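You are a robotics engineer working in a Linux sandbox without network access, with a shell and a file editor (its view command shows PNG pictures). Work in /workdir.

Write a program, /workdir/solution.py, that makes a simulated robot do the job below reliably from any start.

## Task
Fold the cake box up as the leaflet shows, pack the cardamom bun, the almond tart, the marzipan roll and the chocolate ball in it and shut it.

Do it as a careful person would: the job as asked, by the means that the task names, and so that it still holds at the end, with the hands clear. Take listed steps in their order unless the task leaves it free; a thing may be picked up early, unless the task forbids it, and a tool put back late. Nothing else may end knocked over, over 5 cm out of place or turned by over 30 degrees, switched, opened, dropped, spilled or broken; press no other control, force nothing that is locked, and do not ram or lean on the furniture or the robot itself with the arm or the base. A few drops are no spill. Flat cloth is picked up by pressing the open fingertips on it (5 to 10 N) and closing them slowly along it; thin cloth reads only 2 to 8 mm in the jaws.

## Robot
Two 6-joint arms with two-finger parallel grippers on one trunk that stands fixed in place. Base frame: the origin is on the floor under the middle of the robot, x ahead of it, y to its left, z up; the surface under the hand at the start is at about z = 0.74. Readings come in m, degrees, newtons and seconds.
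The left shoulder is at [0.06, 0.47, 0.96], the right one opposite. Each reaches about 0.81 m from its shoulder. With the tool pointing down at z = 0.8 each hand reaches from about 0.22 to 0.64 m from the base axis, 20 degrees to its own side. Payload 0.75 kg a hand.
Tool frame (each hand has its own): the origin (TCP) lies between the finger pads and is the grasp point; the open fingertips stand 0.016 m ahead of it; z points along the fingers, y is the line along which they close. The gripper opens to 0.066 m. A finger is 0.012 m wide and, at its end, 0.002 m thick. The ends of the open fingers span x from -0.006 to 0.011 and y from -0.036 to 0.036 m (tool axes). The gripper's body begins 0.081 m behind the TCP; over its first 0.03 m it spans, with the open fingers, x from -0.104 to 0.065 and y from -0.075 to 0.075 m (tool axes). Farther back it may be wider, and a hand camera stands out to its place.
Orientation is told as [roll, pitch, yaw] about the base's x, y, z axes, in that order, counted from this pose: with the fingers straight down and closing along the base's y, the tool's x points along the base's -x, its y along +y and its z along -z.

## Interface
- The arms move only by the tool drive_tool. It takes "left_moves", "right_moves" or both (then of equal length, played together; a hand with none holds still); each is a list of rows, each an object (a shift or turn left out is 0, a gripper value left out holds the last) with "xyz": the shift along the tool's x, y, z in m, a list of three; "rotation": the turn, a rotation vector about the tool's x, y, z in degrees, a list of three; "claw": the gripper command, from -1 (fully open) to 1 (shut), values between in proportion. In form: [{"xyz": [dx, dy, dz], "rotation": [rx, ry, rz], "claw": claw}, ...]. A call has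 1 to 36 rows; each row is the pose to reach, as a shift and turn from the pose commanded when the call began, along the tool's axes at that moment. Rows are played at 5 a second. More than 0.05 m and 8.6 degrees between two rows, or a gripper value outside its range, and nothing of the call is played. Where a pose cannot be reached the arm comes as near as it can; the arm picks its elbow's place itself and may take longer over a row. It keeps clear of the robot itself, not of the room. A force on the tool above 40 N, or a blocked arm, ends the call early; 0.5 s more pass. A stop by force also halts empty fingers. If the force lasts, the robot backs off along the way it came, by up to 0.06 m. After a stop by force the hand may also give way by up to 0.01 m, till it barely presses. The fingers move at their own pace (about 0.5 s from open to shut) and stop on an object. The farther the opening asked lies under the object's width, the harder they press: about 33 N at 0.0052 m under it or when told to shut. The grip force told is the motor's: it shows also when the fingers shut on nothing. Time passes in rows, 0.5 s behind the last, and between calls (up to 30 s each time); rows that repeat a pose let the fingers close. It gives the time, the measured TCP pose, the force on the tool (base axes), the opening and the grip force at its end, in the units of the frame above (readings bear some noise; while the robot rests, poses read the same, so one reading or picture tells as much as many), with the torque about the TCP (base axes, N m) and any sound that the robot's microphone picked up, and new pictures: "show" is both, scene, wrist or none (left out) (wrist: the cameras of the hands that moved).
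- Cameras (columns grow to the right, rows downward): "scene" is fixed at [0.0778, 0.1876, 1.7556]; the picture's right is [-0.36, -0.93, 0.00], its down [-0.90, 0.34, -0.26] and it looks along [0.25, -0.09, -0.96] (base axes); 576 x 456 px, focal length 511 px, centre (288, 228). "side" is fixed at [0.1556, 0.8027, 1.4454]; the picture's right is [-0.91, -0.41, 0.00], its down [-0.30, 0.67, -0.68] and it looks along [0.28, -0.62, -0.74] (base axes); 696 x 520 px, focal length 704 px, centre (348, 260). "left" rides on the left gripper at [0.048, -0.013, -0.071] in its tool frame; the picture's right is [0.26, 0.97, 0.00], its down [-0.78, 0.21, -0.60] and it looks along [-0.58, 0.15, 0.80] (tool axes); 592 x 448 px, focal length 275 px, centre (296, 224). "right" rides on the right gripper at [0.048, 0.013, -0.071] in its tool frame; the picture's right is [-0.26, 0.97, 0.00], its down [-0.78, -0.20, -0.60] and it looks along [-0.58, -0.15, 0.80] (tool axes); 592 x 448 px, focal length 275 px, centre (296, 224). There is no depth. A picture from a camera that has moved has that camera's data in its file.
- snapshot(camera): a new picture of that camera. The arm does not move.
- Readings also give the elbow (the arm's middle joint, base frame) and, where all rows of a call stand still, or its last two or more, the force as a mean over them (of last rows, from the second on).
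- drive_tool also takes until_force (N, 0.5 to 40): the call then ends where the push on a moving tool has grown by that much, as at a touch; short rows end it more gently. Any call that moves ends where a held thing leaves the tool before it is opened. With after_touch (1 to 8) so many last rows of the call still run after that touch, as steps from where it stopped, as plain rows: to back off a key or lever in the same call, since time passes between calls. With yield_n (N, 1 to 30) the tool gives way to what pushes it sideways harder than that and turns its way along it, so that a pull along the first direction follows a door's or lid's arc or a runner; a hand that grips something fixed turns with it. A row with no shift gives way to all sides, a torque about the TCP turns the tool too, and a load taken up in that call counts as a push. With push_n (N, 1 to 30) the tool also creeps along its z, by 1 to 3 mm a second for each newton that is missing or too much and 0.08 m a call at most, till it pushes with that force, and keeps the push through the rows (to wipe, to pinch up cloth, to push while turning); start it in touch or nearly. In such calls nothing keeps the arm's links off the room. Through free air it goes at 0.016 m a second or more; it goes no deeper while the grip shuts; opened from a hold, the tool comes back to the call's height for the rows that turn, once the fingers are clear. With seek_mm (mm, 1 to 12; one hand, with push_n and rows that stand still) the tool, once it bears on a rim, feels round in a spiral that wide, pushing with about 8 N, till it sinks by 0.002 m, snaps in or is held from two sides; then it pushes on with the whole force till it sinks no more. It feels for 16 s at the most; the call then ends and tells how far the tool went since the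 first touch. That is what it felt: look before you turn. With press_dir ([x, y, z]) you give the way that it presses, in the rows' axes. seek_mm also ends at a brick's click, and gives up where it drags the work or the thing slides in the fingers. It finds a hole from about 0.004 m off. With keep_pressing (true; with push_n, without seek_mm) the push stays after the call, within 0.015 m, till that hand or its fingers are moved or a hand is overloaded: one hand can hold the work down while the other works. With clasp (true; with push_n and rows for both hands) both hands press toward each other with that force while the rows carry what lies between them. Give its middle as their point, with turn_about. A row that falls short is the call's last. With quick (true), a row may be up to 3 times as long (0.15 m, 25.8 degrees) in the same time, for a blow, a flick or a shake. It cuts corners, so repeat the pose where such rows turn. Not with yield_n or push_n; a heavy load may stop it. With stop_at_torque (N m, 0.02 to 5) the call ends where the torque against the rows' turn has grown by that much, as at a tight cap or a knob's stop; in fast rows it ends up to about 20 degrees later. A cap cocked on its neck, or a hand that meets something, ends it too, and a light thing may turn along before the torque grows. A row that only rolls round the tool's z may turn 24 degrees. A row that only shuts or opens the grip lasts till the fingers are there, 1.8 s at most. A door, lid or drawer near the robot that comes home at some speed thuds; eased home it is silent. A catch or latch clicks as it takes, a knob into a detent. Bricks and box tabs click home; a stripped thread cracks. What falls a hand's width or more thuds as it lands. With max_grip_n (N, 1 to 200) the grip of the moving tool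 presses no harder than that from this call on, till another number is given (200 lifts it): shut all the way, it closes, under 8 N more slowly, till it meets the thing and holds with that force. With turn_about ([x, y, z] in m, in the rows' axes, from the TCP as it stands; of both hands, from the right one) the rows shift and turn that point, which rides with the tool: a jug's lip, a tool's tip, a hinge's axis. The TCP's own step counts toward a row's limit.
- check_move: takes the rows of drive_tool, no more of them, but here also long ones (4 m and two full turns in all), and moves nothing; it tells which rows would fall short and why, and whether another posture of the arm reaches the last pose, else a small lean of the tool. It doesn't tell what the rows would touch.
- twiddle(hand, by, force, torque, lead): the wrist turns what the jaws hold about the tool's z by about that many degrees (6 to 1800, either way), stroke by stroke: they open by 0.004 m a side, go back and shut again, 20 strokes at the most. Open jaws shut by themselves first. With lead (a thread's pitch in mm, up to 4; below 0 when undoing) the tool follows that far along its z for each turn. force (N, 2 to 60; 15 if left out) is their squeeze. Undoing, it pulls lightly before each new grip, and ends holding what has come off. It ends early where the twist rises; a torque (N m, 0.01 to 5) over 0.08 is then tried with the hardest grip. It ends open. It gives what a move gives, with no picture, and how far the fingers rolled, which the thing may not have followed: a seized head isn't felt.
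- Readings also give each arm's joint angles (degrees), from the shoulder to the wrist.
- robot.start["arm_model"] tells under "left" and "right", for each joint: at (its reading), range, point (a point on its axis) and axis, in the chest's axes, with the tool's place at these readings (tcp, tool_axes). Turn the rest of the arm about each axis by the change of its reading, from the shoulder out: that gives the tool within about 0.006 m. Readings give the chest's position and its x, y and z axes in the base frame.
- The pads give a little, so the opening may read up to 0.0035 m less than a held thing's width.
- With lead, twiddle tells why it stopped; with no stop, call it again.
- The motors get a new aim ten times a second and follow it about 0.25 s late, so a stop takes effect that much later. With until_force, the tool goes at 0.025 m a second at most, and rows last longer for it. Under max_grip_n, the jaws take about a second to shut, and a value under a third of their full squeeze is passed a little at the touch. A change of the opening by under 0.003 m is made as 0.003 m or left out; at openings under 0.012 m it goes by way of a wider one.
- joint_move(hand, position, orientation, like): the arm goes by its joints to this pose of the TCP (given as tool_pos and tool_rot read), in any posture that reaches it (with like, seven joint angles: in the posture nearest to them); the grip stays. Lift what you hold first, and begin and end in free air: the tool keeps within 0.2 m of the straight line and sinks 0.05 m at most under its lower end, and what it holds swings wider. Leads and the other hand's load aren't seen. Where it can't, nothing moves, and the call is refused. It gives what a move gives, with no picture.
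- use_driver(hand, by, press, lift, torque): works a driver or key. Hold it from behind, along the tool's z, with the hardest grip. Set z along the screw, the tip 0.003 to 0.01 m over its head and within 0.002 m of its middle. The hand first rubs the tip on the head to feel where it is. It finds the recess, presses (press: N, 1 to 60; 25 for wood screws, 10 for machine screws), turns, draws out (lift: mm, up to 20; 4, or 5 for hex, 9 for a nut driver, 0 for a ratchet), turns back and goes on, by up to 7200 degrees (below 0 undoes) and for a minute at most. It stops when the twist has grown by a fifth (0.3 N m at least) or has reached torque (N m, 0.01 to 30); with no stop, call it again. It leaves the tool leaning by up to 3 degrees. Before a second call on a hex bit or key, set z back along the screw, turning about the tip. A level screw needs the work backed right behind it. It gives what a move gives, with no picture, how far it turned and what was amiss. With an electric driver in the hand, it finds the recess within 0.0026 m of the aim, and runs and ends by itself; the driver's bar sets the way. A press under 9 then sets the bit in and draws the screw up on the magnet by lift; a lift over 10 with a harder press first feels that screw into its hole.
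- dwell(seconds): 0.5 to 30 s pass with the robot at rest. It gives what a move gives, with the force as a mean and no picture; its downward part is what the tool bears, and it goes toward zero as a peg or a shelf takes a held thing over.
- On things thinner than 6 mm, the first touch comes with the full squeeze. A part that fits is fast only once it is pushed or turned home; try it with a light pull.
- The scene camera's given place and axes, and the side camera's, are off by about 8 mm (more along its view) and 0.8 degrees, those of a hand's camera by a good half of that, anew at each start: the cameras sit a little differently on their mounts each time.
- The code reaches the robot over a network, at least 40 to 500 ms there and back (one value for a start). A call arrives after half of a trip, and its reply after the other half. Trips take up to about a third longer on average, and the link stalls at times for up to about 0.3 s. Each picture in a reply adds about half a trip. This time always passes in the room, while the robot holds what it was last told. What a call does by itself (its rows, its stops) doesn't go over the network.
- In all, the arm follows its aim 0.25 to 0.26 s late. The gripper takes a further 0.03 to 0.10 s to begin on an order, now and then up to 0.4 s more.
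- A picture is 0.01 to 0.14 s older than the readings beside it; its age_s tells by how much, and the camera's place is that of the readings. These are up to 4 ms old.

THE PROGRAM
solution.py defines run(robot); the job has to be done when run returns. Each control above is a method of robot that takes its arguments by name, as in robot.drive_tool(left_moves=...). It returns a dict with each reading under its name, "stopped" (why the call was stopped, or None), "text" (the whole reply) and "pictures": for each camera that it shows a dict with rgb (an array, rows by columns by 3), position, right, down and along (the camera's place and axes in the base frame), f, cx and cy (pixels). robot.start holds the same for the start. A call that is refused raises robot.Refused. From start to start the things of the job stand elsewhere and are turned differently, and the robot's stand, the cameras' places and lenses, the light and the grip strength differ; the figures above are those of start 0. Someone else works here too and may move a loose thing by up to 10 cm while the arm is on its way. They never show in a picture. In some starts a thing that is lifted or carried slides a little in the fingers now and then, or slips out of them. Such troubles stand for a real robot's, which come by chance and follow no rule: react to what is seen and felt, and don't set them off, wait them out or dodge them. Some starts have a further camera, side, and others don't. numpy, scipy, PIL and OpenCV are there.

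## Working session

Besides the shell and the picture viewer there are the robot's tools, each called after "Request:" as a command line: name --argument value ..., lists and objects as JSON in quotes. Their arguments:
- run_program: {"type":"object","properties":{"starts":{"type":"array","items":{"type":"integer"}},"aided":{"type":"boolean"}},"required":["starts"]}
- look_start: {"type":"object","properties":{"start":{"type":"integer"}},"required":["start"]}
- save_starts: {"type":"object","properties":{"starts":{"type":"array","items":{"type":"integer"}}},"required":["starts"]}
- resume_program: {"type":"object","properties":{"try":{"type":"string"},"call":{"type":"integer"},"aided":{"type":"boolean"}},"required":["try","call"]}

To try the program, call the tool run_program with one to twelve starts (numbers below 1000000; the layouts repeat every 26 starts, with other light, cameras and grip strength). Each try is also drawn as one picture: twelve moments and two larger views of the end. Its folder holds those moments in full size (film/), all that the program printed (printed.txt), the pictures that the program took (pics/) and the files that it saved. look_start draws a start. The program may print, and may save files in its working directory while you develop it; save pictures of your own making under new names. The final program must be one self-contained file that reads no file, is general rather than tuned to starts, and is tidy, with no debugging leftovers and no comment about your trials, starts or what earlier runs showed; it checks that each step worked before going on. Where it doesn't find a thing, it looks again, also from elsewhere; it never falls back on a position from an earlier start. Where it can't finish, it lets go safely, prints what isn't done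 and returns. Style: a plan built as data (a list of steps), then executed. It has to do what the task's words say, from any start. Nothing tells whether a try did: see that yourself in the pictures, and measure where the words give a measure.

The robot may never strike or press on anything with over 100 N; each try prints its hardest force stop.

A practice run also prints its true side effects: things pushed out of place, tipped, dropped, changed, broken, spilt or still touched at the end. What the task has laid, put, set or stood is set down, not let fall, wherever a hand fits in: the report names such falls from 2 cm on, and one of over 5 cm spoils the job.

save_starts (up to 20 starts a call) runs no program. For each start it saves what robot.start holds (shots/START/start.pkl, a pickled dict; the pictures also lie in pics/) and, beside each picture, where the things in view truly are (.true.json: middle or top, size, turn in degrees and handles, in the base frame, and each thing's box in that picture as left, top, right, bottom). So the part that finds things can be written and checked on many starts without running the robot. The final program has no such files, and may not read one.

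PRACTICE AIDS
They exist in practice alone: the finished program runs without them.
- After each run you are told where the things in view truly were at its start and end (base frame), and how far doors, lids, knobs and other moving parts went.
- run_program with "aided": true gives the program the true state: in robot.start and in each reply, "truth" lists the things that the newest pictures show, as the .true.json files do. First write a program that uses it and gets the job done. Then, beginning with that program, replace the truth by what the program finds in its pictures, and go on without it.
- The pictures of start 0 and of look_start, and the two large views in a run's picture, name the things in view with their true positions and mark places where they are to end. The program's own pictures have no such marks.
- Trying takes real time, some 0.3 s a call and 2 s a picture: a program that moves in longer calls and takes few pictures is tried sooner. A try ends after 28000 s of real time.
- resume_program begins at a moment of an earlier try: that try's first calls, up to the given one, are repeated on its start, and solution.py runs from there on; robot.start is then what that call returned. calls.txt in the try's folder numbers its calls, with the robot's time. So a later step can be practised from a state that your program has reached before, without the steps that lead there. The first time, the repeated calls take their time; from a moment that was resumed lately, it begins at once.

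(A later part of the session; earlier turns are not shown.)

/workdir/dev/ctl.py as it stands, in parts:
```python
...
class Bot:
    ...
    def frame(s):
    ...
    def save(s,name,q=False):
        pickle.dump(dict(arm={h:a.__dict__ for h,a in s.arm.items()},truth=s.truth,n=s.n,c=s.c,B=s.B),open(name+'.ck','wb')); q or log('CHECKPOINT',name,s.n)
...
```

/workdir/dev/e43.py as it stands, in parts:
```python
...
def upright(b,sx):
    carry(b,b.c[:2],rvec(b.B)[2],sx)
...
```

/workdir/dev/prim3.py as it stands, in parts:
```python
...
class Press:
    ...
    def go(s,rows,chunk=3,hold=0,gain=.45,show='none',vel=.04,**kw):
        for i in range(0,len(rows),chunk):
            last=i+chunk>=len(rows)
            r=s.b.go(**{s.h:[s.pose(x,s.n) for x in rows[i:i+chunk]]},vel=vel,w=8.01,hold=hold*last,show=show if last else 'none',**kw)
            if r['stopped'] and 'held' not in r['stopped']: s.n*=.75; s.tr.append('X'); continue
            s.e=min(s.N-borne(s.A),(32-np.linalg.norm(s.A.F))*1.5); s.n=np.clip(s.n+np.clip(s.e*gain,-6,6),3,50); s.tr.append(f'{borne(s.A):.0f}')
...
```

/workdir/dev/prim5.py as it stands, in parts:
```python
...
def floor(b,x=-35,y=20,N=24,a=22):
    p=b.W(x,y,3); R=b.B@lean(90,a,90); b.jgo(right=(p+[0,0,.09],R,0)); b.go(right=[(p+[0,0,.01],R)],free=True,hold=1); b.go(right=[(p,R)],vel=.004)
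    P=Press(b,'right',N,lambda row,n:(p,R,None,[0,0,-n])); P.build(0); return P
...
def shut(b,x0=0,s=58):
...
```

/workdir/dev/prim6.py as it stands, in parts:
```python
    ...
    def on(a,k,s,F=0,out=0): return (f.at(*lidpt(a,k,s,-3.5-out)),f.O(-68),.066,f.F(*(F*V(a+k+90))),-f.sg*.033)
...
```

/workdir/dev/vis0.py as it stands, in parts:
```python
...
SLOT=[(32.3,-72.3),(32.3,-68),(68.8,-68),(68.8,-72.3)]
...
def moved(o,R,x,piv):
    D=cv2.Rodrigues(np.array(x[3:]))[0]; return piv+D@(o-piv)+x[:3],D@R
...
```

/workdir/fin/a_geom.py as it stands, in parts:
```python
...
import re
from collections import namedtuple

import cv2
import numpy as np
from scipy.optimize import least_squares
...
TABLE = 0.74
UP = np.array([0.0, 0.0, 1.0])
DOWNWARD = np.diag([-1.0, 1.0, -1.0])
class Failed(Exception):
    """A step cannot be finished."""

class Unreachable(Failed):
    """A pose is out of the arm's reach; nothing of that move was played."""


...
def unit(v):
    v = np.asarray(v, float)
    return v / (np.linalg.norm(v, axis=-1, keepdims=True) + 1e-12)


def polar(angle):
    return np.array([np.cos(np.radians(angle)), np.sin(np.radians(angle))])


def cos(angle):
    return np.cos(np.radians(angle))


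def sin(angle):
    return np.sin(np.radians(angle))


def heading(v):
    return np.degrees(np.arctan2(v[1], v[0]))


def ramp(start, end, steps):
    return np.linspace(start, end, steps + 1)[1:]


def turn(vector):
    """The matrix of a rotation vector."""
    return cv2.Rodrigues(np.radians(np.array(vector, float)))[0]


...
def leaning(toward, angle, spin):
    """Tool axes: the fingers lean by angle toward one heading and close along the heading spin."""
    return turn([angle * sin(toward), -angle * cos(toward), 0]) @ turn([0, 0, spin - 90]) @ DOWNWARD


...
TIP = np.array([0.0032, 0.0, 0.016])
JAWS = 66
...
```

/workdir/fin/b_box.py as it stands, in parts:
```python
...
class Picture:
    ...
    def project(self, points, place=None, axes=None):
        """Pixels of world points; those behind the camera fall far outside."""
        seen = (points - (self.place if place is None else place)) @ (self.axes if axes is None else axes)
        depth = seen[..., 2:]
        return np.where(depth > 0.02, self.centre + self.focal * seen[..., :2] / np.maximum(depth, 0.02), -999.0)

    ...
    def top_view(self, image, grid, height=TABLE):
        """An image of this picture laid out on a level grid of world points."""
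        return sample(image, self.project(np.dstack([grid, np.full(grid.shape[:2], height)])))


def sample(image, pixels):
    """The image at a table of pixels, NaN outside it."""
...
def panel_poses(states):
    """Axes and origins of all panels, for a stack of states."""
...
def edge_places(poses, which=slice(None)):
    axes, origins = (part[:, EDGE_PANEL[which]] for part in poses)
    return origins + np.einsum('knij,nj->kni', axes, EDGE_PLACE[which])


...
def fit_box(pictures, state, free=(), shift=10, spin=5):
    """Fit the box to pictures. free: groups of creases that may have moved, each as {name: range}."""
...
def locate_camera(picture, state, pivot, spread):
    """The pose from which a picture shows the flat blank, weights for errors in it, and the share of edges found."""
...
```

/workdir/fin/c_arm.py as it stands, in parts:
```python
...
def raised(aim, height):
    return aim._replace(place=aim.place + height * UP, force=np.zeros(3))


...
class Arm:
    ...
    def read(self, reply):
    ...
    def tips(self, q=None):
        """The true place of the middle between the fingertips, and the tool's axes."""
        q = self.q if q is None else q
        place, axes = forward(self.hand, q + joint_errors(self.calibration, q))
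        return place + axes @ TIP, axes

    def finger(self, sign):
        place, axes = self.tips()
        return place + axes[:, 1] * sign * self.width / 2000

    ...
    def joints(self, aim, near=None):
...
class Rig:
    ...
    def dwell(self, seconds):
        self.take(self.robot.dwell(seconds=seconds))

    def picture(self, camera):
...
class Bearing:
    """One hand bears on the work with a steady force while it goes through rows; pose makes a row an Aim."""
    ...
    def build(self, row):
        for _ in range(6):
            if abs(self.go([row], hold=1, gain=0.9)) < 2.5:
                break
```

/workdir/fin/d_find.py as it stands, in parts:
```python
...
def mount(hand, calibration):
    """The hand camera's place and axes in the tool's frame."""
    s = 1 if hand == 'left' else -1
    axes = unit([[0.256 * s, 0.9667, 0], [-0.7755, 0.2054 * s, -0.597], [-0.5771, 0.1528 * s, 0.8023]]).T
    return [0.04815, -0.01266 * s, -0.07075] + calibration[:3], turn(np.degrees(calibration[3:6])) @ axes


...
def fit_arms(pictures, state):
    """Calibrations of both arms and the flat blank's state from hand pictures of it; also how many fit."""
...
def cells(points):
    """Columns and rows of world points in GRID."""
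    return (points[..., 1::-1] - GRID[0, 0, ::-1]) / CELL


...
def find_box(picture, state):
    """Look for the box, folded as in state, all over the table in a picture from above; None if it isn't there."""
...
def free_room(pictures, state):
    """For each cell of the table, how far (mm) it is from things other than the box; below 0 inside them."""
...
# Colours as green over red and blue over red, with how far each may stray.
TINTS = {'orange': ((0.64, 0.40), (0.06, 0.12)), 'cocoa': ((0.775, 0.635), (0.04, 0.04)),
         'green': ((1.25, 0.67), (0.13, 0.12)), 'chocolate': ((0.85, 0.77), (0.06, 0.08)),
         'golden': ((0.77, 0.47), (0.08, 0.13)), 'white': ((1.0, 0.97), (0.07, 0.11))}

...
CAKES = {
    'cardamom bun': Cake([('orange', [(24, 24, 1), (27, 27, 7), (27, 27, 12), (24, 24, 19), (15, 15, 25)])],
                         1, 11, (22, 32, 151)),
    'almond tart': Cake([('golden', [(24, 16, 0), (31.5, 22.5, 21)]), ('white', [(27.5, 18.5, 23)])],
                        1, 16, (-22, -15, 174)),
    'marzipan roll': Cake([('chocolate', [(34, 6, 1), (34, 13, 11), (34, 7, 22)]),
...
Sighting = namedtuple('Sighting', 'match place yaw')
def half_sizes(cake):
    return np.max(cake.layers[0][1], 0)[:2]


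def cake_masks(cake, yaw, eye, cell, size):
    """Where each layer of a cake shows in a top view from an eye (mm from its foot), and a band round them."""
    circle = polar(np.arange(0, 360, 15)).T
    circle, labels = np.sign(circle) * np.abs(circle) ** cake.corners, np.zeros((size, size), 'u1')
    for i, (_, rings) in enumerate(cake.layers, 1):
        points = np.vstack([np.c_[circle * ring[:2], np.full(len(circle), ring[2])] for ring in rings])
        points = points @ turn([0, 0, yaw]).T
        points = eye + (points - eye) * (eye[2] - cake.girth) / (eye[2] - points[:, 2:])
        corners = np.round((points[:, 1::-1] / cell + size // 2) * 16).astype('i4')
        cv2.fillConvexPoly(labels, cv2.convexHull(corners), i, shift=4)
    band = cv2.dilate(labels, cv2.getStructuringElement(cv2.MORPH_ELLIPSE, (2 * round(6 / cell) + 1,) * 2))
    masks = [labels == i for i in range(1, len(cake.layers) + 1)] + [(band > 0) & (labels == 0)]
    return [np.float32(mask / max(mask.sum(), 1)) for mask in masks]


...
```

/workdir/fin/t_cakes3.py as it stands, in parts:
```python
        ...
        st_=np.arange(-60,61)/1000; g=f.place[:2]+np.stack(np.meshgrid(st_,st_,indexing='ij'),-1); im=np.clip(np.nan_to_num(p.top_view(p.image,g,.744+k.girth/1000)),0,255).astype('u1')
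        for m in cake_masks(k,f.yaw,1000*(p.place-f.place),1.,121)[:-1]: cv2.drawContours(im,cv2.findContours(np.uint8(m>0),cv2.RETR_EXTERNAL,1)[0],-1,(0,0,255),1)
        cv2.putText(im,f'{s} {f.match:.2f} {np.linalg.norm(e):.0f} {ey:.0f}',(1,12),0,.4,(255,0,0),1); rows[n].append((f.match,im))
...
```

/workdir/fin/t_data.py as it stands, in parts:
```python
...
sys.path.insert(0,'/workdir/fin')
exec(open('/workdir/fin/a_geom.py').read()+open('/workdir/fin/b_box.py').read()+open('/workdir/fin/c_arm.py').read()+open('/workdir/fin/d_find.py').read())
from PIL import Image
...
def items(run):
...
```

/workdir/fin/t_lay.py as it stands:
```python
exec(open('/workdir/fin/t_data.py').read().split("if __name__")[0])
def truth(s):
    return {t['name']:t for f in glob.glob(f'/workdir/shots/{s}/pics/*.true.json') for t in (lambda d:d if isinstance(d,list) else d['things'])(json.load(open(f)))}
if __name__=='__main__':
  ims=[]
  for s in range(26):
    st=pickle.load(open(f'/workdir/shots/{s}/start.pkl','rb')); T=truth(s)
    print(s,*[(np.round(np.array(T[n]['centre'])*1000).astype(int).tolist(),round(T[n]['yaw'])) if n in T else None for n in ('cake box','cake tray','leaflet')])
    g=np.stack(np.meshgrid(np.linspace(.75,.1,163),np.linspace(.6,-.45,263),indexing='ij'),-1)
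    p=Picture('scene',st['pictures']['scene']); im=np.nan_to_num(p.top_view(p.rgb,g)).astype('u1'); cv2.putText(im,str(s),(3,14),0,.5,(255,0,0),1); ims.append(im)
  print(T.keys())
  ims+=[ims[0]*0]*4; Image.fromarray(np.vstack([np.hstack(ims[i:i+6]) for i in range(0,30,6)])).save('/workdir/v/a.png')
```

View /workdir/v/b.png

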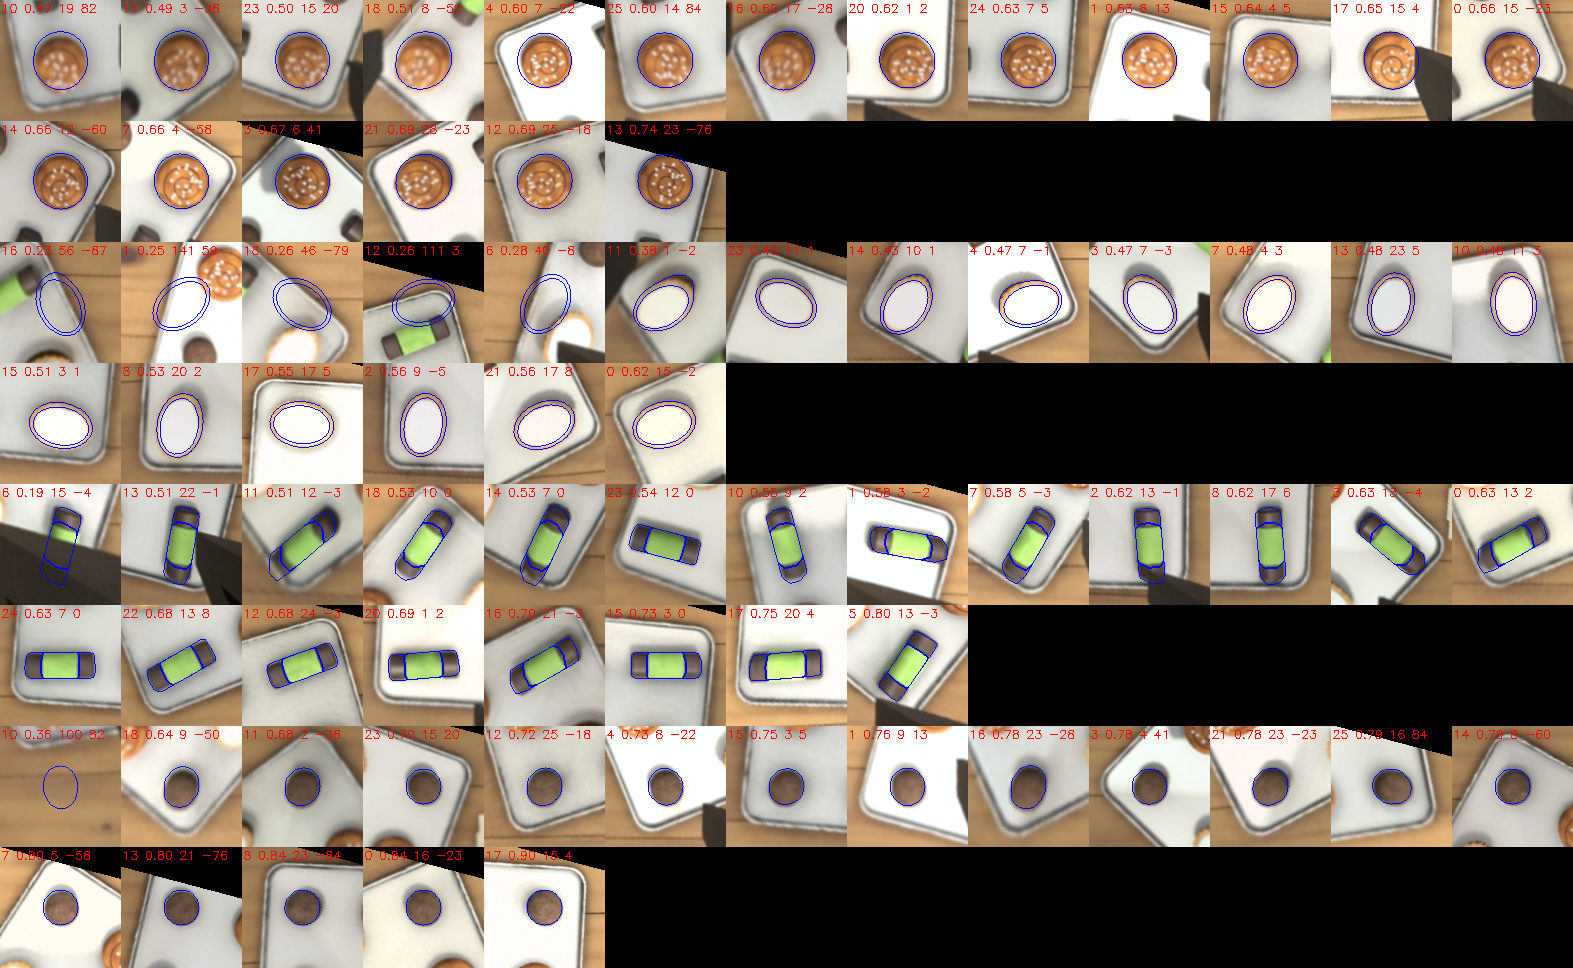

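View /workdir/v/a.png

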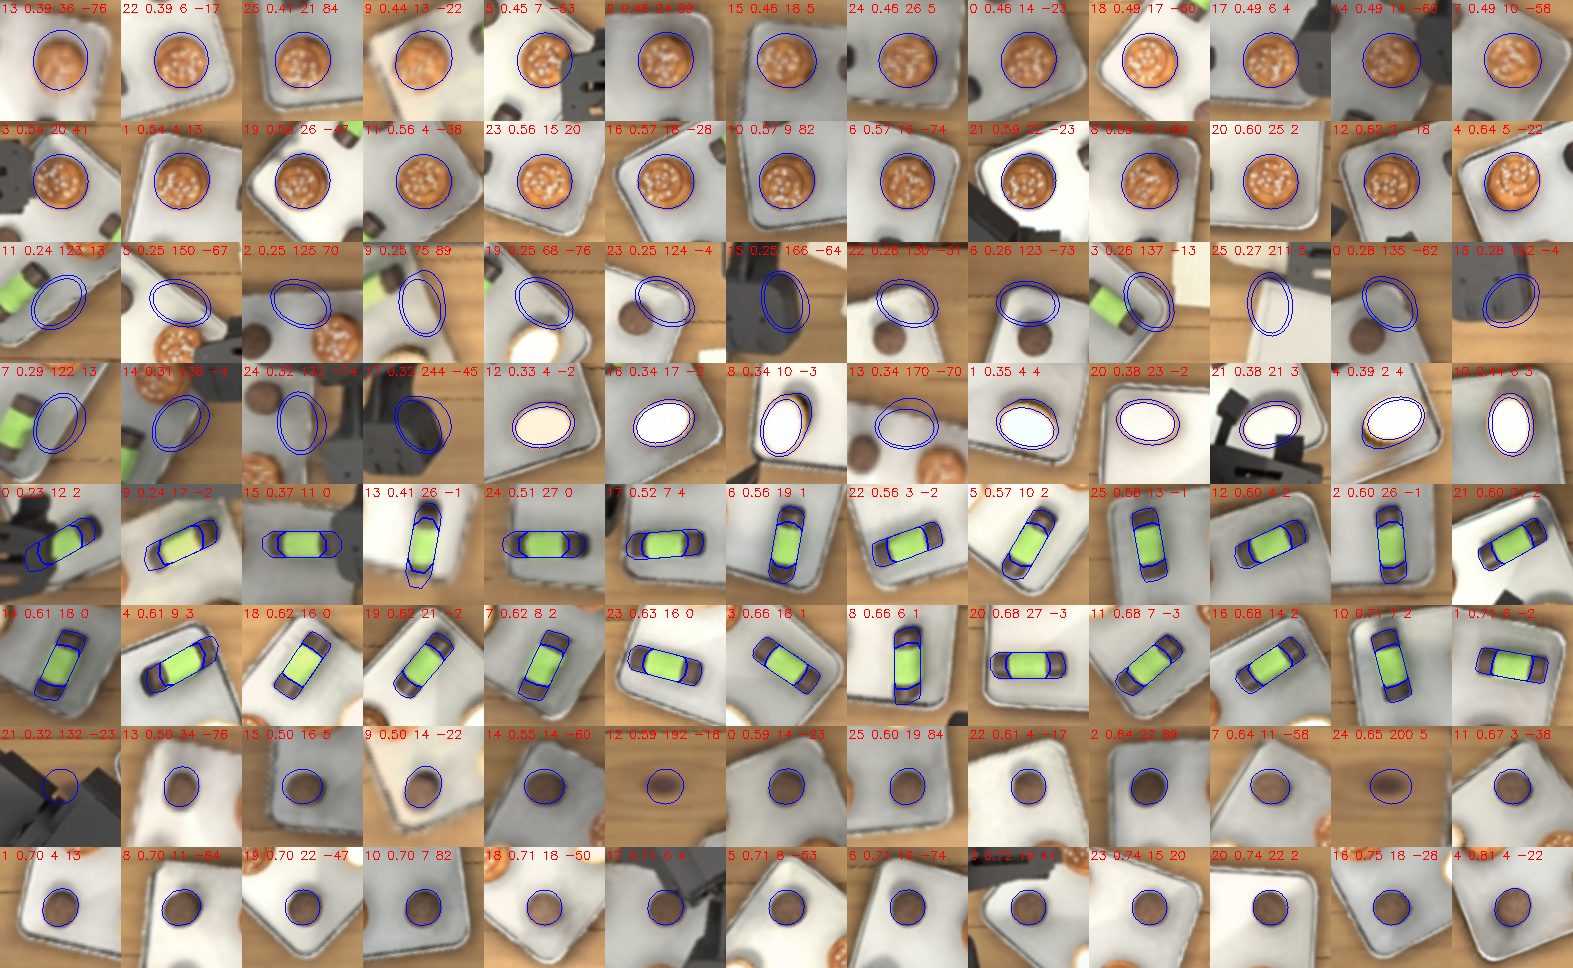

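```bash
cd /workdir; python3 - <<'E'
s=open('/workdir/fin/d_find.py').read()
s=s.replace("'golden': ((0.77, 0.47), (0.08, 0.13))","'golden': ((0.80, 0.54), (0.11, 0.2))")
a=s.index("def cake_masks(")
s=s[:a]+'''def draw_cake(cake, yaw, eye, cell, size):
    """A top view of a cake's layers (1, 2) and of a band round them (-1), from an eye so many mm from its foot."""
    circle = polar(np.arange(0, 360, 15)).T
    circle, labels = np.sign(circle) * np.abs(circle) ** cake.corners, np.zeros((size, size), 'u1')
    for i, (_, rings) in enumerate(cake.layers, 1):
        points = np.vstack([np.c_[circle * ring[:2], np.full(len(circle), ring[2])] for ring in rings])
        points = points @ turn([0, 0, yaw]).T
        points = eye + (points - eye) * (eye[2] - cake.girth) / (eye[2] - points[:, 2:])
        corners = np.round((points[:, 1::-1] / cell + size // 2) * 16).astype('i4')
        cv2.fillConvexPoly(labels, cv2.convexHull(corners), i, shift=4)
    wider = cv2.dilate(labels, cv2.getStructuringElement(cv2.MORPH_ELLIPSE, (2 * round(6 / cell) + 1,) * 2))
    return np.where(labels > 0, labels, -1 * (wider > 0))


def likeness(view, colour):
    tint, leeway = TINTS[colour]
    off = np.linalg.norm(((view[..., 1:] + 2) / (view[..., :1] + 2) - tint) / leeway, axis=2)
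    return np.nan_to_num(np.clip(2 - off, 0, 1)).astype('f4')


def find_cake(picture, cake, near, reach):
    """The best sighting of a cake whose foot is within reach (mm) of near."""
    def share(image, mask):
        return np.maximum(cv2.matchTemplate(image, np.float32(mask / max(mask.sum(), 1)), cv2.TM_CCORR), 0)

    for cell, reach in ((2.0, reach), (1.0, 6)):
        margin, count = round(60 / cell), round(reach / cell)
        steps = np.arange(-margin - count, margin + count + 1) * cell / 1000
        grid = near[:2] + np.stack(np.meshgrid(steps, steps, indexing='ij'), -1)
        view = picture.top_view(picture.image, grid, near[2] + cake.girth / 1000)
        layers = [likeness(view, colour) for colour, _ in cake.layers]
        ground = np.maximum(layers[0], 0.5 * likeness(view, 'golden'))
        offsets, sightings = np.moveaxis(np.indices((2 * margin + 1,) * 2) - margin, 0, -1), []
        for yaw in np.arange(0, 180, 5 * cell) if np.ptp(half_sizes(cake)) else [0]:
            labels = draw_cake(cake, yaw, 1000 * (picture.place - near), cell, 2 * margin + 1)
            quarter = 2 * (offsets @ polar(yaw) > 0) + (offsets @ polar(yaw + 90) > 0)
            scores = np.prod([share(layers[0], (labels == 1) & (quarter == i)) for i in range(4)], 0) ** 0.25
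            scores *= share(layers[-1], labels == len(layers)) ** 0.5 * (1 - 0.7 * share(ground, labels < 0))
            shift = (np.array(np.unravel_index(scores.argmax(), scores.shape)) - count) * cell / 1000
            sightings.append(Sighting(float(scores.max()), near + [*shift, 0], yaw))
        best = max(sightings, key=lambda sighting: sighting.match)
        near = best.place
    return best
'''
open('/workdir/fin/d_find.py','w').write(s)
s=open('/workdir/fin/t_cakes3.py').read()
s=s.replace("for m in cake_masks(k,f.yaw,1000*(p.place-f.place),1.,121)[:-1]:","for m in [draw_cake(k,f.yaw,1000*(p.place-f.place),1.,121)>i for i in (0,1)]:")
open('/workdir/fin/t_cakes3.py','w').write(s)
E
python3 fin/t_cakes3.py right; cp v/a.png v/b.png; python3 fin/t_cakes3.py scene; python3 -c "
from PIL import Image; import numpy as np
a=np.array(Image.open('/workdir/v/a.png'));b=np.array(Image.open('/workdir/v/b.png'))
Image.fromarray(np.vstack([x[k*242:k*242+121] for x in (b,a) for k in range(4)])).save('/workdir/v/a.png')"
```

```text
[19, 19, 21, 18] 0.01910257339477539
[26, 26, 26, 26] 0.019639253616333008
```

View /workdir/v/a.png

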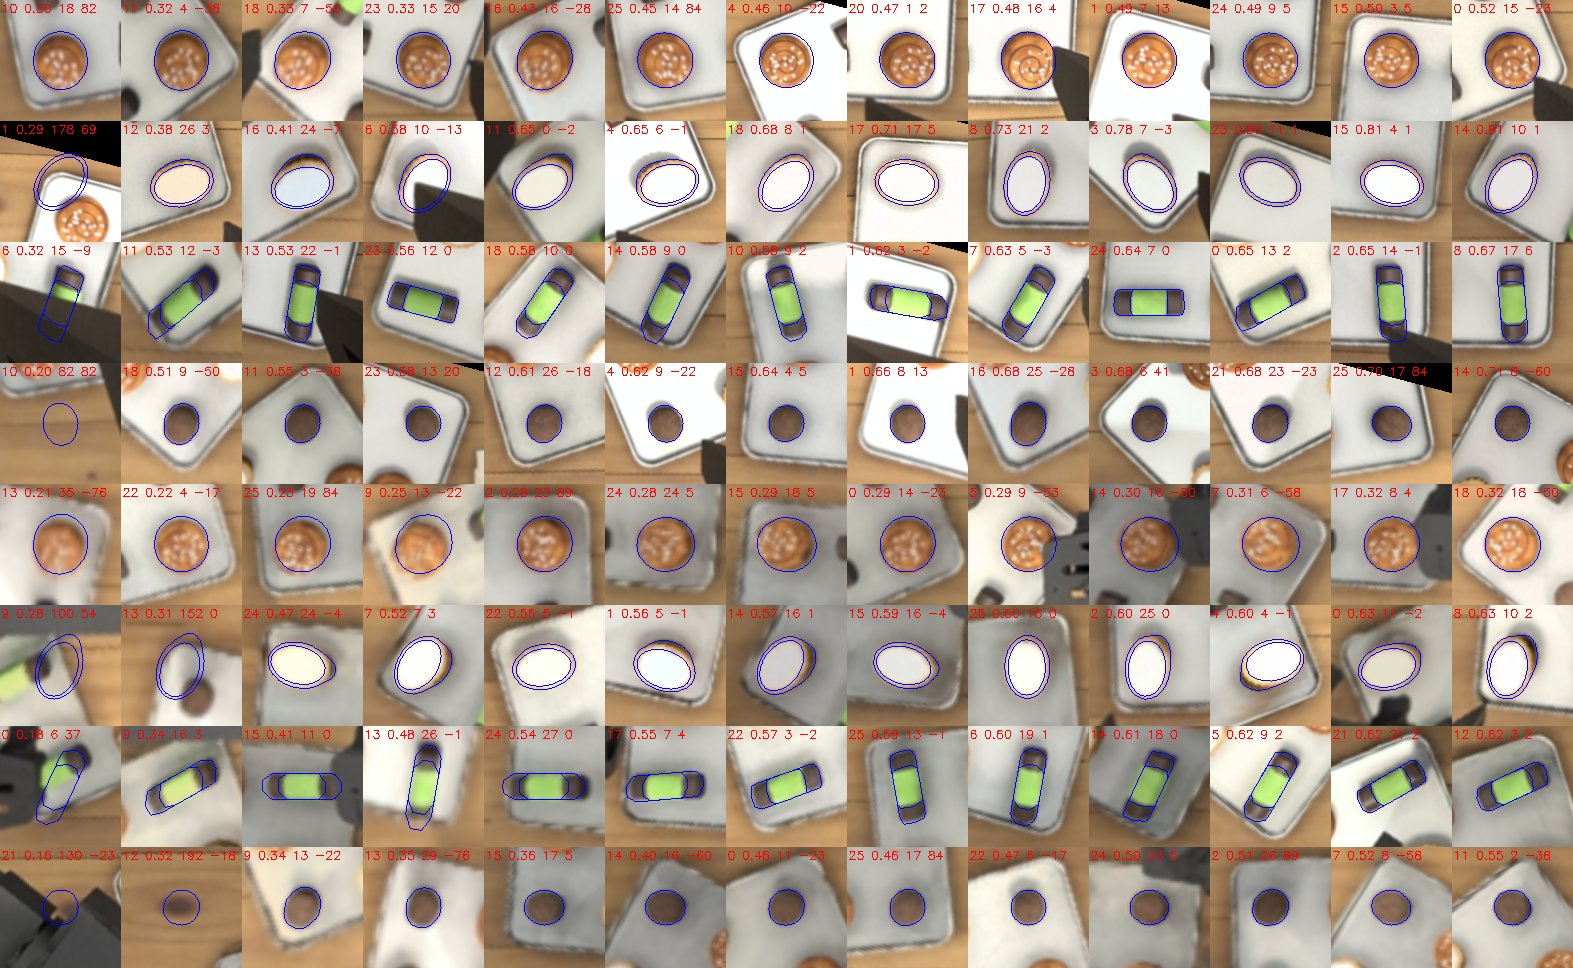

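```bash
cd /workdir; python3 - <<'E'
s=open('/workdir/fin/d_find.py').read()
s=s.replace("'orange': ((0.64, 0.40), (0.06, 0.12))","'orange': ((0.655, 0.43), (0.07, 0.16))").replace("'white': ((1.0, 0.97), (0.07, 0.11))","'white': ((1.0, 0.97), (0.09, 0.15))")
s=s.replace('''            scores *= share(layers[-1], labels == len(layers)) ** 0.5 * (1 - 0.7 * share(ground, labels < 0))
''','''            scores *= 1 - 0.7 * share(ground, labels < 0)
            if len(layers) > 1:
                scores *= share(layers[1], labels == 2) ** 0.7
''')
open('/workdir/fin/d_find.py','w').write(s)
E
cat > fin/e_job.py <<'E'


# ------------------------------------------------------------------------ looking and getting about

PARKING = {'left': Aim(np.array([0.30, 0.42, 0.98]), DOWNWARD, JAWS),
           'right': Aim(np.array([0.30, -0.35, 0.98]), DOWNWARD, JAWS)}


class Job:
    """The robot, with what it knows of the box and of the room on the table."""

    def __init__(self, robot):
        self.rig = Rig(robot)
        self.arms, self.box, self.room = self.rig.arms, np.zeros(3 + len(CREASES)), None
        self.packed, self.locked, self.tray = {}, False, None

    def angle(self, name):
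        return self.box[SLOT[name]]

    def vector(self, x, y, z=0):
        return turn([0, 0, self.box[2]]) @ [x, y, z]

    def at(self, x, y, z):
        return np.r_[self.box[:2] / 1000, TABLE] + self.vector(x, y, z) / 1000

    def local(self, place):
        return 1000 * (place - self.at(0, 0, 0)) @ turn([0, 0, self.box[2]])

    def aim(self, place, toward, lean, spin, claw=None):
        """An Aim told in the box's frame."""
        return Aim(self.at(*place), leaning(toward + self.box[2], lean, spin + self.box[2]), claw)

    def move(self, hand, aims, **how):
        return self.rig.move({hand: aims}, **how)

    def travel(self, hand, aim):
        """Bring a hand to an aim through free air, over whatever part of the box is in the way."""
        start, outline = self.arms[hand].aim, edge_places(panel_poses(self.box[None]))[0]
        line = np.linspace(start.place[:2], aim.place[:2], 12)
        near = np.linalg.norm(outline[:, None, :2] - line, axis=2).min(1) < 0.07
        height = outline[near, 2].max(initial=TABLE + 0.045) + 0.022
        first, last = (raised(end, max(0, height - end.place[2])) for end in (start, aim))
        way = [first] * int(height > start.place[2]) + self.rig.arc(hand, first, last) + [aim]
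        if not self.move(hand, way, speed=40, swing=7.5, hold=1, free=True, grip=200):
            raise Failed(f'the {hand} hand met something on its way')

    def park(self, *hands):
        for hand in hands:
            if np.linalg.norm(self.arms[hand].aim.place - PARKING[hand].place) > 0.01:
                self.travel(hand, PARKING[hand])

    def lift(self, hand, height=0.08):
        """Take the force off a hand and raise it."""
        aim = self.arms[hand].aim
        self.move(hand, [raised(aim, 0), raised(aim, height)], hold=1)

    def let_go(self):
        """Free both hands from whatever they hold or bear on."""
        for hand, arm in self.arms.items():
            aim = raised(arm.aim, 0)._replace(claw=min(JAWS, arm.width + 14))
            if aim.place[2] < TABLE + 0.075 or arm.squeeze > 2:
                back = aim._replace(place=aim.place - 0.025 * aim.axes[:, 2])
                for way in ([aim, aim, back, raised(back, 0.07)], [aim, aim, raised(aim, 0.08)]):
                    with suppress(Unreachable):
                        self.move(hand, way, speed=15, hold=1, grip=200)
                        break

    def find(self):
        """Find the box anywhere on the table: with the scene camera, or else from a hand held high."""
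        self.park('left', 'right')
        state = find_box(self.rig.picture('scene'), self.box)
        for y in (0.2, 0.05, 0.3):
            if state is None:
                self.travel('left', Aim(np.array([0.32, y, 1.02]), leaning(180, 10, 90), JAWS))
                state = find_box(self.rig.picture('left'), self.box)
        if state is None:
            raise Failed('the box is nowhere to be seen')
        self.box = state

    def fit(self, pictures, free=()):
        """Fit the box to pictures, allowing for more change where a little doesn't do; True if it fits."""
        bent = [{name: (self.angle(name) - 24, self.angle(name) + 24)} for name in CREASES
                if abs(self.angle(name)) > 5 and not any(name in group for group in free)]
        fits = []
        for groups, shift, spin in ((free, 10, 5), (free, 30, 14), ([*free, *bent], 10, 5)):
            fits.append(fit_box(pictures, self.box, groups, shift, spin))
            if fits[-1].match > 0.72:
                break
        best = max(fits, key=lambda fit: fit.match)
        if best.match > 0.5:
            self.box = best.state
        return best.match > 0.5

    def look(self, view, free=(), earlier=()):
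        """Measure the box from a view of the left hand. free: the creases that may have moved."""
        for _ in range(3):
            with suppress(Unreachable):
                self.travel('left', view())
            if self.fit([self.rig.picture('left'), *earlier, self.rig.picture('scene')], free):
                return
            if self.arms['right'].drive.aim.force.any():
                self.lift('right')
            self.find()
            earlier = ()
        raise Failed('the box does not look as it should')

    def survey(self, free=()):
        self.look(lambda: self.aim((0, -20, 130), 0, 0, 0, JAWS), free)

    def glance(self, hand):
        """Check from just above that the box is still where it was, and true up its place."""
        before, picture = self.box.copy(), self.rig.picture(hand)
        fit = fit_box([picture], self.box, shift=5, spin=2.5)
        if fit.match > 0.6:
            self.box[:3] = fit.state[:3]
        elif np.abs(fit_box([self.rig.picture('scene')], self.box).state - before)[:3].max() > 5 or \
                fit_box([self.rig.picture('scene')], self.box).match < 0.5:
            raise Moved('the box has been moved')

    def land(self, hand, target, height=0.07):
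        """Set a hand down gently at target(), an Aim on the box."""
        self.travel(hand, raised(target(), height))
        self.glance(hand)
        self.move(hand, [raised(target(), 0.01)], hold=1, free=True)
        self.move(hand, [target()], speed=4)

    def hold_down(self, hand, place, toward, lean, spin, force):
        """Keep the box where it is with the shut fingertips of one hand."""
        def pose(_=None):
            return self.aim(place, toward, lean, spin, 0)
        self.land(hand, pose, 0.08)
        Bearing(self.rig, hand, force, pose).build(None)


# Each crease's middle, the heading toward its panel's free edge, and how far that is.
HINGES = {'right side': ((91.4, 0), 0, 53.5), 'left side': ((-91.4, 0), 180, 53.5),
          'right wing': ((86.3, 200), 0, 46.1), 'left wing': ((-86.3, 200), 180, 46.1),
          'flap': ((0, 273), 90, 45.3), 'inner wall': ((0, -136.4), -90, 51.6),
          'front wall': ((0, -76.5), -90, 61), 'back wall': ((0, 76.6), 90, 196)}


class Hinge:
    """A crease seen from its end: places and forces are (out, up), out being toward the free edge."""

    def __init__(self, job, name, shift=(0, 0), spin=None, slant=False):
        middle, self.outward, self.length = HINGES[name]
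        self.job, self.name, self.middle, self.slant = job, name, np.add(middle, shift), slant
        self.spin = self.outward % 180 if spin is None else spin
        self.outer = 1 if cos(self.outward - self.spin) > 0 else -1

    def aim(self, place, lean, claw=None, force=(0, 0), finger=0):
        """The fingers lean outward; finger is how far outward of their middle the placed point lies."""
        out = polar(self.outward)
        aim = self.job.aim((*self.middle + out * place[0], place[1]), self.outward, lean, self.spin, claw)
        axes = aim.axes @ turn([0, self.slant * self.outer * max(-7, lean / 4), 0])
        return Aim(aim.place, axes, claw, self.job.vector(*out * force[0], force[1]), self.outer * finger)

    def view(self):
        return self.aim((-85, 120), 22, JAWS)


# Fingertip places and tool directions (toward, lean, spin) from which each hand looks at the flat blank.
CALIBRATION_VIEWS = {
    'left': [((30, 150, 130), 0, 0, 0), ((40, 60, 110), -90, 30, 30), ((40, -60, 100), -60, 20, 90),
             ((0, 60, 110), 180, 25, 90), ((-40, 120, 130), 180, 15, 170), ((20, 200, 130), 90, 15, 140)],
    'right': [((40, -150, 130), 90, 20, 90), ((40, -60, 100), 70, 40, 130), ((0, -70, 110), 110, 35, 180),
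              ((0, -100, 90), 90, 35, 60), ((-20, -170, 110), 90, 5, 170), ((-30, -160, 120), 120, 20, 0)]}


def calibrate(job):
    """Find the flat blank and use it as a target to learn where hands and cameras truly are."""
    job.rig.scene_pose = None
    job.find()
    state, before, pictures = job.box.copy(), job.rig.picture('scene'), []
    for hand, views in CALIBRATION_VIEWS.items():
        job.box[:3] = np.clip(state[:3], (330, 100, -10), (400, 200 if hand == 'left' else 150, 10))
        for view in views:
            with suppress(Unreachable):
                job.travel(hand, job.aim(*view, JAWS))
                pictures.append(job.rig.picture(hand))
        job.park(hand)
    calibrations, job.box, count = fit_arms(pictures, state)
    scene, pivot = job.rig.picture('scene'), job.at(0, 0, 0)
    first, last = (locate_camera(picture, job.box, pivot, (0.015, 0.014)) for picture in (before, scene))
    corners = np.array([job.at(90, -130, 0), job.at(90, 130, 0)])
    drift = np.abs(scene.project(corners, *first[:2]) - scene.project(corners, *last[:2])).max()
    if count < 4 or min(first[-1], last[-1]) < 0.35 and max(first[-1], last[-1]) > 0.5 or drift > 2.5:
        raise Failed('the pictures of the blank do not agree')
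    for hand, calibration in calibrations.items():
        job.arms[hand].calibrate(calibration)
    job.rig.scene_pose = scene.place, scene.axes = last[:2]
    job.room = free_room([scene, *pictures], job.box)


# ---------------------------------------------------------------------------------- moving the box

# Where the box has to lie for some work: the best pose, the bounds within which it may shun other
# things, how far from there it may be, and places on the table (box frame) that the hand needs.
Spot = namedtuple('Spot', 'home low high leeway needs', defaults=(20, ()))


def clear_pose(job, spot):
    """The pose within a spot's bounds that keeps the box best clear of the leaflet and the tray."""
    outline = job.local(edge_places(panel_poses(job.box[None]))[0, ::3])
    points = np.vstack([outline[outline[:, 2] < 60, :2], np.reshape(spot.needs, (-1, 2))])
    steps = [np.linspace(low, high, 9) for low, high in zip(spot.low, spot.high)]
    poses = np.vstack([spot.home, np.stack(np.meshgrid(*steps), -1).reshape(-1, 3)])
    c, s = cos(poses[:, 2:]), sin(poses[:, 2:])
    places = poses[:, None, :2] + np.dstack([c * points[:, 0] - s * points[:, 1], s * points[:, 0] + c * points[:, 1]])
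    cramped = np.maximum(15 - np.nan_to_num(sample(job.room, cells(places / 1000)), nan=99).min(1), 0)
    return poses[np.argmin(6 * cramped + np.abs(poses - spot.home) @ [1, 1, 3])]


def drag(job, goal):
    """Slide the flat blank to a pose with a fingertip of each hand on it."""
    start = job.box.copy()

    def pin(place, lean, share):
        job.box[:3] = start[:3] + (goal - start[:3]) * share
        aim = job.aim((*place, 3), 90 - job.box[2], lean, 90, 0)
        job.box[:3] = start[:3]
        return aim

    def choose(hand, places, leans):
        for place, lean in product(places, leans):
            ends = [pin(place, lean, share) for share in (0, 1)]
            if min(end.place[0] for end in ends) > 0.275 and job.arms[hand].reaches(*ends, raised(ends[1], 0.08)):
                return place, lean
        raise Failed(f'the {hand} hand cannot get at the blank')

    pins = {'left': choose('left', [(0, 200), (70, 200), (70, 105), (70, 50), (120, 100), (120, 30)], [0]),
            'right': choose('right', [(0, -160), (70, -160)], [8, 15, 22, 29, 36])}
    for hand, (place, lean) in pins.items():
        job.hold_down(hand, (*place, 3), 90 - job.box[2], lean, 90, 13)
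    start = job.box.copy()
    ways = {}
    for hand, (place, lean) in pins.items():
        down, path = job.arms[hand].aim.force, [pin(place, lean, share) for share in np.linspace(0, 1, 17)]
        pull = 2.5 * unit(path[-1].place - path[0].place)
        ways[hand] = [aim._replace(force=down + pull) for aim in path + path[-1:]] + [path[-1]._replace(force=down)]
    job.rig.move(ways, speed=30, hold=1)
    job.box[:3] = goal
    job.lift('left')
    job.lift('right')
    job.park('right')


def carry(job, goal, side='right'):
    """Take a standing side between the fingers, which sets it upright, and move the box by it."""
    hinge = Hinge(job, f'{side} side', spin=0)

    def astride():
        return hinge.aim((45 / np.tan(np.radians(job.angle(hinge.name))), 22), 0, 40)

    job.travel('left', raised(astride(), 0.06))
    job.glance('left')
    job.move('left', [astride()], speed=15, hold=1, free=True)
    job.move('left', [astride()._replace(claw=0)], hold=4, grip=20)
    job.box[:3] = goal
    job.move('left', [hinge.aim((0, 23), 0)], speed=15, swing=4, hold=1)
    opened = hinge.aim((0, 23), 0, 40)
    job.move('left', [opened, opened, raised(opened, 0.06)], speed=15, hold=1, grip=200)
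    job.look(hinge.view, [{hinge.name: (job.angle(hinge.name) - 6, job.angle(hinge.name) + 18)}])


def place(job, spot):
    """Bring the box to a spot, unless it is there."""
    goal = clear_pose(job, spot)
    for _ in range(3):
        off = job.box[:3] - goal
        within = np.all(np.abs(job.box[:2] - np.clip(job.box[:2], spot.low[:2], spot.high[:2])) < 9)
        if within and np.hypot(*off[:2]) < spot.leeway and abs(off[2]) < 6:
            return
        if job.angle('right side') > 48:
            carry(job, goal)
        else:
            drag(job, goal)
            job.survey()
E
cat > fin/f_fold.py <<'E'


# ------------------------------------------------------------------------------ breaking the creases

def seat(job, hinge, force, setback, lean=0, width=JAWS):
    """Press the left hand's inner fingertip on the card behind a crease. Rows are (lean, width, claw)."""
    def pose(row):
        lean, width, claw = row
        return hinge.aim((-setback, 3 + 2 * sin(lean)), lean, claw, finger=-width / 2)

    job.land('left', lambda: pose((lean, width, width)))
    bearing = Bearing(job.rig, 'left', force, pose)
    bearing.build((lean, width, None))
    return bearing


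def unseat(job, hinge, bearing, lean, also=()):
    """Open, stand the hand up, lift it and see what angle the crease has kept."""
    widths = ramp(bearing.arm.width, JAWS, max(2, int(lean / 7) + 1))
    bearing.asked *= 0.55
    rows = [(lean, widths[0], widths[0]), *zip(ramp(lean, 0, len(widths)), widths, widths)]
    bearing.go(rows, chunk=30, grip=200)
    job.lift('left')
    span = (max(-3, job.angle(hinge.name) - 15), min(108, job.angle(hinge.name) + 48))
    job.look(hinge.view, [{hinge.name: span}, *also], [job.rig.picture('left')])


def pinch_up(job, hinge, squeeze, top):
    """First lift of a flat panel: one tip on the table behind its edge, one on the card; squeeze and lean."""
    arm, span, lean = job.arms['left'], hinge.length + 4, -1.3
    width = min(JAWS, span + 5)
    bearing = seat(job, hinge, 24, 4, lean, width)
    unloaded = arm.torque @ arm.tips()[1][:, 0]
    for _ in range(12):
        axes = arm.tips()[1]
        drop = -axes[2, 1] * hinge.outer * width
        if drop > 2.9 or drop > 1.9 and abs(arm.torque @ axes[:, 0] - unloaded) > 0.35:
            break
        lean -= np.clip(0.6 * (2.2 - drop), 0.25, 0.7)
        bearing.go([(lean, width, None)], hold=1, gain=0.3)
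    bearing.go([(lean, w, span - 10) for w in np.linspace(width, span, 3)], hold=6, grip=squeeze)
    for goal in ramp(lean, top, 6):
        if arm.width < span - 8 or arm.width < span - 6 and arm.squeeze < 2:
            break
        bearing.go([(a, arm.width, None) for a in ramp(lean, goal, 6 if lean < 10 else 3)], chunk=9)
        lean = goal
    unseat(job, hinge, bearing, max(lean, 1))


def lever_up(job, hinge, most=None):
    """Bend a panel that is off the table further: catch its edge on the outer finger and lean, to most at most."""
    arm, length, rest, top = job.arms['left'], hinge.length, job.angle(hinge.name), 45
    setback = min(22, 61 - length * cos(rest), 0.6 * rest)
    bearing = seat(job, hinge, 20, setback)
    least = 0 if most is None else setback * cos(top) + length * cos(most - top) - 3
    bearing.go([(0, w, least) for w in ramp(JAWS, setback + length * cos(rest), 3)], hold=6, grip=6)
    edge = np.sqrt(length ** 2 - min(length, abs(arm.width - setback + 1)) ** 2)

    def width(lean):
        return setback * cos(lean) + np.sqrt(max(4, length ** 2 - (edge + setback * sin(lean)) ** 2))

    for start, end in zip(np.linspace(0, top, 7), ramp(0, top, 6)):
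        excess = arm.width - width(start)
        bearing.go([(lean, max(3, width(lean) + excess), None) for lean in ramp(start, end, 3)])
    bearing.go([(top, arm.width, None)], hold=5)
    unseat(job, hinge, bearing, top)


def fold_over(job, hinge, angle):
    """Fold a standing panel far over toward the inner finger, so that it springs back to upright."""
    setback, top = min(42, 60 - hinge.length * cos(job.angle(hinge.name))), 42
    bearing = seat(job, hinge, 18, setback)
    width = (setback - 1) * sin(angle) / sin(angle - top)
    bearing.go([(lean, JAWS, None) for lean in ramp(0, top, 10)], chunk=2)
    bearing.go([(top, w, w) for w in ramp(JAWS, width, 12)], hold=3, grip=20)
    job.rig.dwell(6)
    bearing.asked *= 0.8
    bearing.go([(top, w, w) for w in ramp(width, JAWS, 6)], chunk=30, grip=200)
    ears = [{hinge.name.replace('side', f'{end} ear'): (-45, 10)} for end in ('front', 'back')]
    unseat(job, hinge, bearing, top, ears if 'side' in hinge.name else ())


def bend(job, name, goal, spot, most=None):
    """Work a crease until it stays at goal by itself."""
    hinge, folds = Hinge(job, name), 0
    for stroke in range(12):
        if job.angle(name) >= goal or folds == 3:
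            return
        place(job, spot)
        if job.angle(name) < 7:
            pinch_up(job, hinge, (9, 8, 11)[stroke % 3], 44 if name == 'inner wall' else 34)
        elif job.angle(name) < 58:
            lever_up(job, hinge, most)
        else:
            fold_over(job, hinge, max(140, goal + 67) + 3 * folds)
            folds += 1


def swing_ear(job, side, end):
    """One fingertip stands on the floor while the other swings an ear far round toward it."""
    sx, sy, name = (1 if side == 'right' else -1), (1 if end == 'back' else -1), f'{side} {end} ear'
    start, bulge = max(0, job.angle(name)), max(0, 50 * cos(job.angle(f'{side} side')))

    def along(angle):
        return np.array([-sx * sin(angle), sy * cos(angle)])

    pin, angles = 44 * along(160), np.linspace(start, 155, 15)
    reaches = [np.interp(a, (start, 160), (28, 44)) * along(a) + (3 + max(0, bulge * cos(a)) / 2) * along(a - 90) - pin
               for a in angles]
    reaches.insert(0, JAWS * along(start - 80))
    spins = np.unwrap([heading(reach) for reach in reaches], period=360)
    rows = list(zip(spins, np.minimum(np.linalg.norm(reaches, axis=1), JAWS), [start, *angles]))

    def pose(row, flip):
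        spin, width, angle = row
        slant, jaws = np.array([sx * np.interp(angle, (35, 90), (-7, 3)), 0]), polar(spin)
        slant += (7 - slant @ jaws) * jaws
        aim = job.aim((*pin + (sx * 91.4, sy * 73.3), 3), heading(slant), np.hypot(*slant), spin + 180 * flip, width)
        return aim._replace(offset=(flip - 0.5) * width)

    def wrist_turn(flip):
        with suppress(Unreachable):
            return np.abs(np.unwrap([job.arms['left'].joints(pose(row, flip))[5] for row in rows])).max()
        return np.inf

    flip = min((0, 1), key=wrist_turn)
    job.land('left', lambda: pose(rows[0], flip), 0.082)
    bearing = Bearing(job.rig, 'left', 22, lambda row: pose(row, flip))
    bearing.build(rows[0])
    bearing.go(rows[1:], hold=15, speed=25)
    spin, width, _ = rows[1 + np.argmin(np.abs(angles - 83))]
    bearing.asked *= 0.7
    bearing.go(list(zip(ramp(spins[-1], spin, 6), ramp(rows[-1][1], min(JAWS, width + 12), 6), [99] * 6)), 9, speed=20)
    job.lift('left', 0.085)
    free = {f'{side} side': (66, 99), name: (-20, 100)}
    job.look(Hinge(job, f'{side} side', (0, sy * 73.3 + 30)).view, [free], [job.rig.picture('left')])


def turn_in_ear(job, side, end, goal, spot):
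    for _ in range(3):
        if job.angle(f'{side} {end} ear') < goal:
            place(job, spot)
            swing_ear(job, side, end)


# ------------------------------------------------------------------------------- the front wall

FRONT = [{'front wall': (-2, 100), 'inner wall': (0, 186)}]


def hold_floor(job):
    job.hold_down('left', (-20, 45, 3), -90, 27, 90, 20)


def wedge_front(job, spot):
    """The right hand gets under the raised inner wall and lifts the front wall, while the left holds the floor."""
    place(job, spot)
    hold_floor(job)
    hinge, edge = Hinge(job, 'front wall', slant=True), 60 + 54 * cos(job.angle('inner wall'))

    def tip(place, force=(0, 0)):
        return hinge.aim(place, -42, JAWS, force, JAWS / 2)

    def behind(angle, push=1):
        return tip(48 * polar(angle) + 2 * polar(angle - 90) + (0, 1.5), push * min(5, angle / 8) * polar(angle + 90))

    job.travel('right', tip((edge + 8, 70)))
    job.move('right', [tip((edge + 8, 14))], speed=20, hold=1, free=True)
    for aims in ([tip((edge + 6, 4)), tip((edge - 12, 4))], [tip((88, 22), (-1, 2))], [tip((66, 4), (-2, 0))],
                 [tip((57, 8), (-2, 2)), tip((49, 18), (-2, 3)), behind(30)], [behind(45), behind(60)],
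                 [behind(72), behind(81)]):
        job.move('right', aims, speed=10, hold=2)
    job.rig.dwell(1.5)
    job.move('right', [behind(66, 0), behind(48, 0), tip((50, 34)), tip((95, 85))], speed=20, hold=1)
    job.lift('left', 0.09)
    job.survey([*FRONT, *({f'{side} side': (60, 99)} for side in ('left', 'right'))])


def roll_front(job, spot):
    """Push the front wall upright and the inner wall over it and down, and squeeze the two together."""
    if job.angle('left side') < 86:
        place(job, EARS_RIGHT._replace(low=(345, 100, -3), leeway=150))
        carry(job, job.box[:3].copy(), 'left')
    carry(job, clear_pose(job, spot))
    place(job, spot)
    hold_floor(job)
    hinge = Hinge(job, 'front wall', (-50, 0), 270, slant=True)

    def tip(place, lean, width, force=(0, 0), claw=None):
        return hinge.aim(place, -lean, width if claw is None else claw, force, -width / 2)

    def pushing(wall, bend, lean, width=None, force=4, gap=0):
        """The inner fingertip is on the inner wall; with no width given, the outer one is behind the front wall."""
        reach, slope = np.interp(bend, (90, 120, 155), (28, 36, 46)), wall + bend
        top = 53.2 * polar(wall)
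        spot = top + 6.7 * polar(wall + min(90, 0.65 * (bend - 20))) + reach * polar(slope)
        gap += 3.5 + (52 - reach) * np.tan(np.radians(np.clip(113 - lean - slope, 0, 40)))
        spot += gap * polar(slope - 90)
        if width is None:
            jaws, out = polar(-lean), polar(wall - 90)
            width = max((top + 2 * out - spot) @ jaws, (2 - spot @ out) / (jaws @ out))
        return tip(spot + (0, 1.5), lean, width, force * polar(min(slope + 90, wall + 185)))

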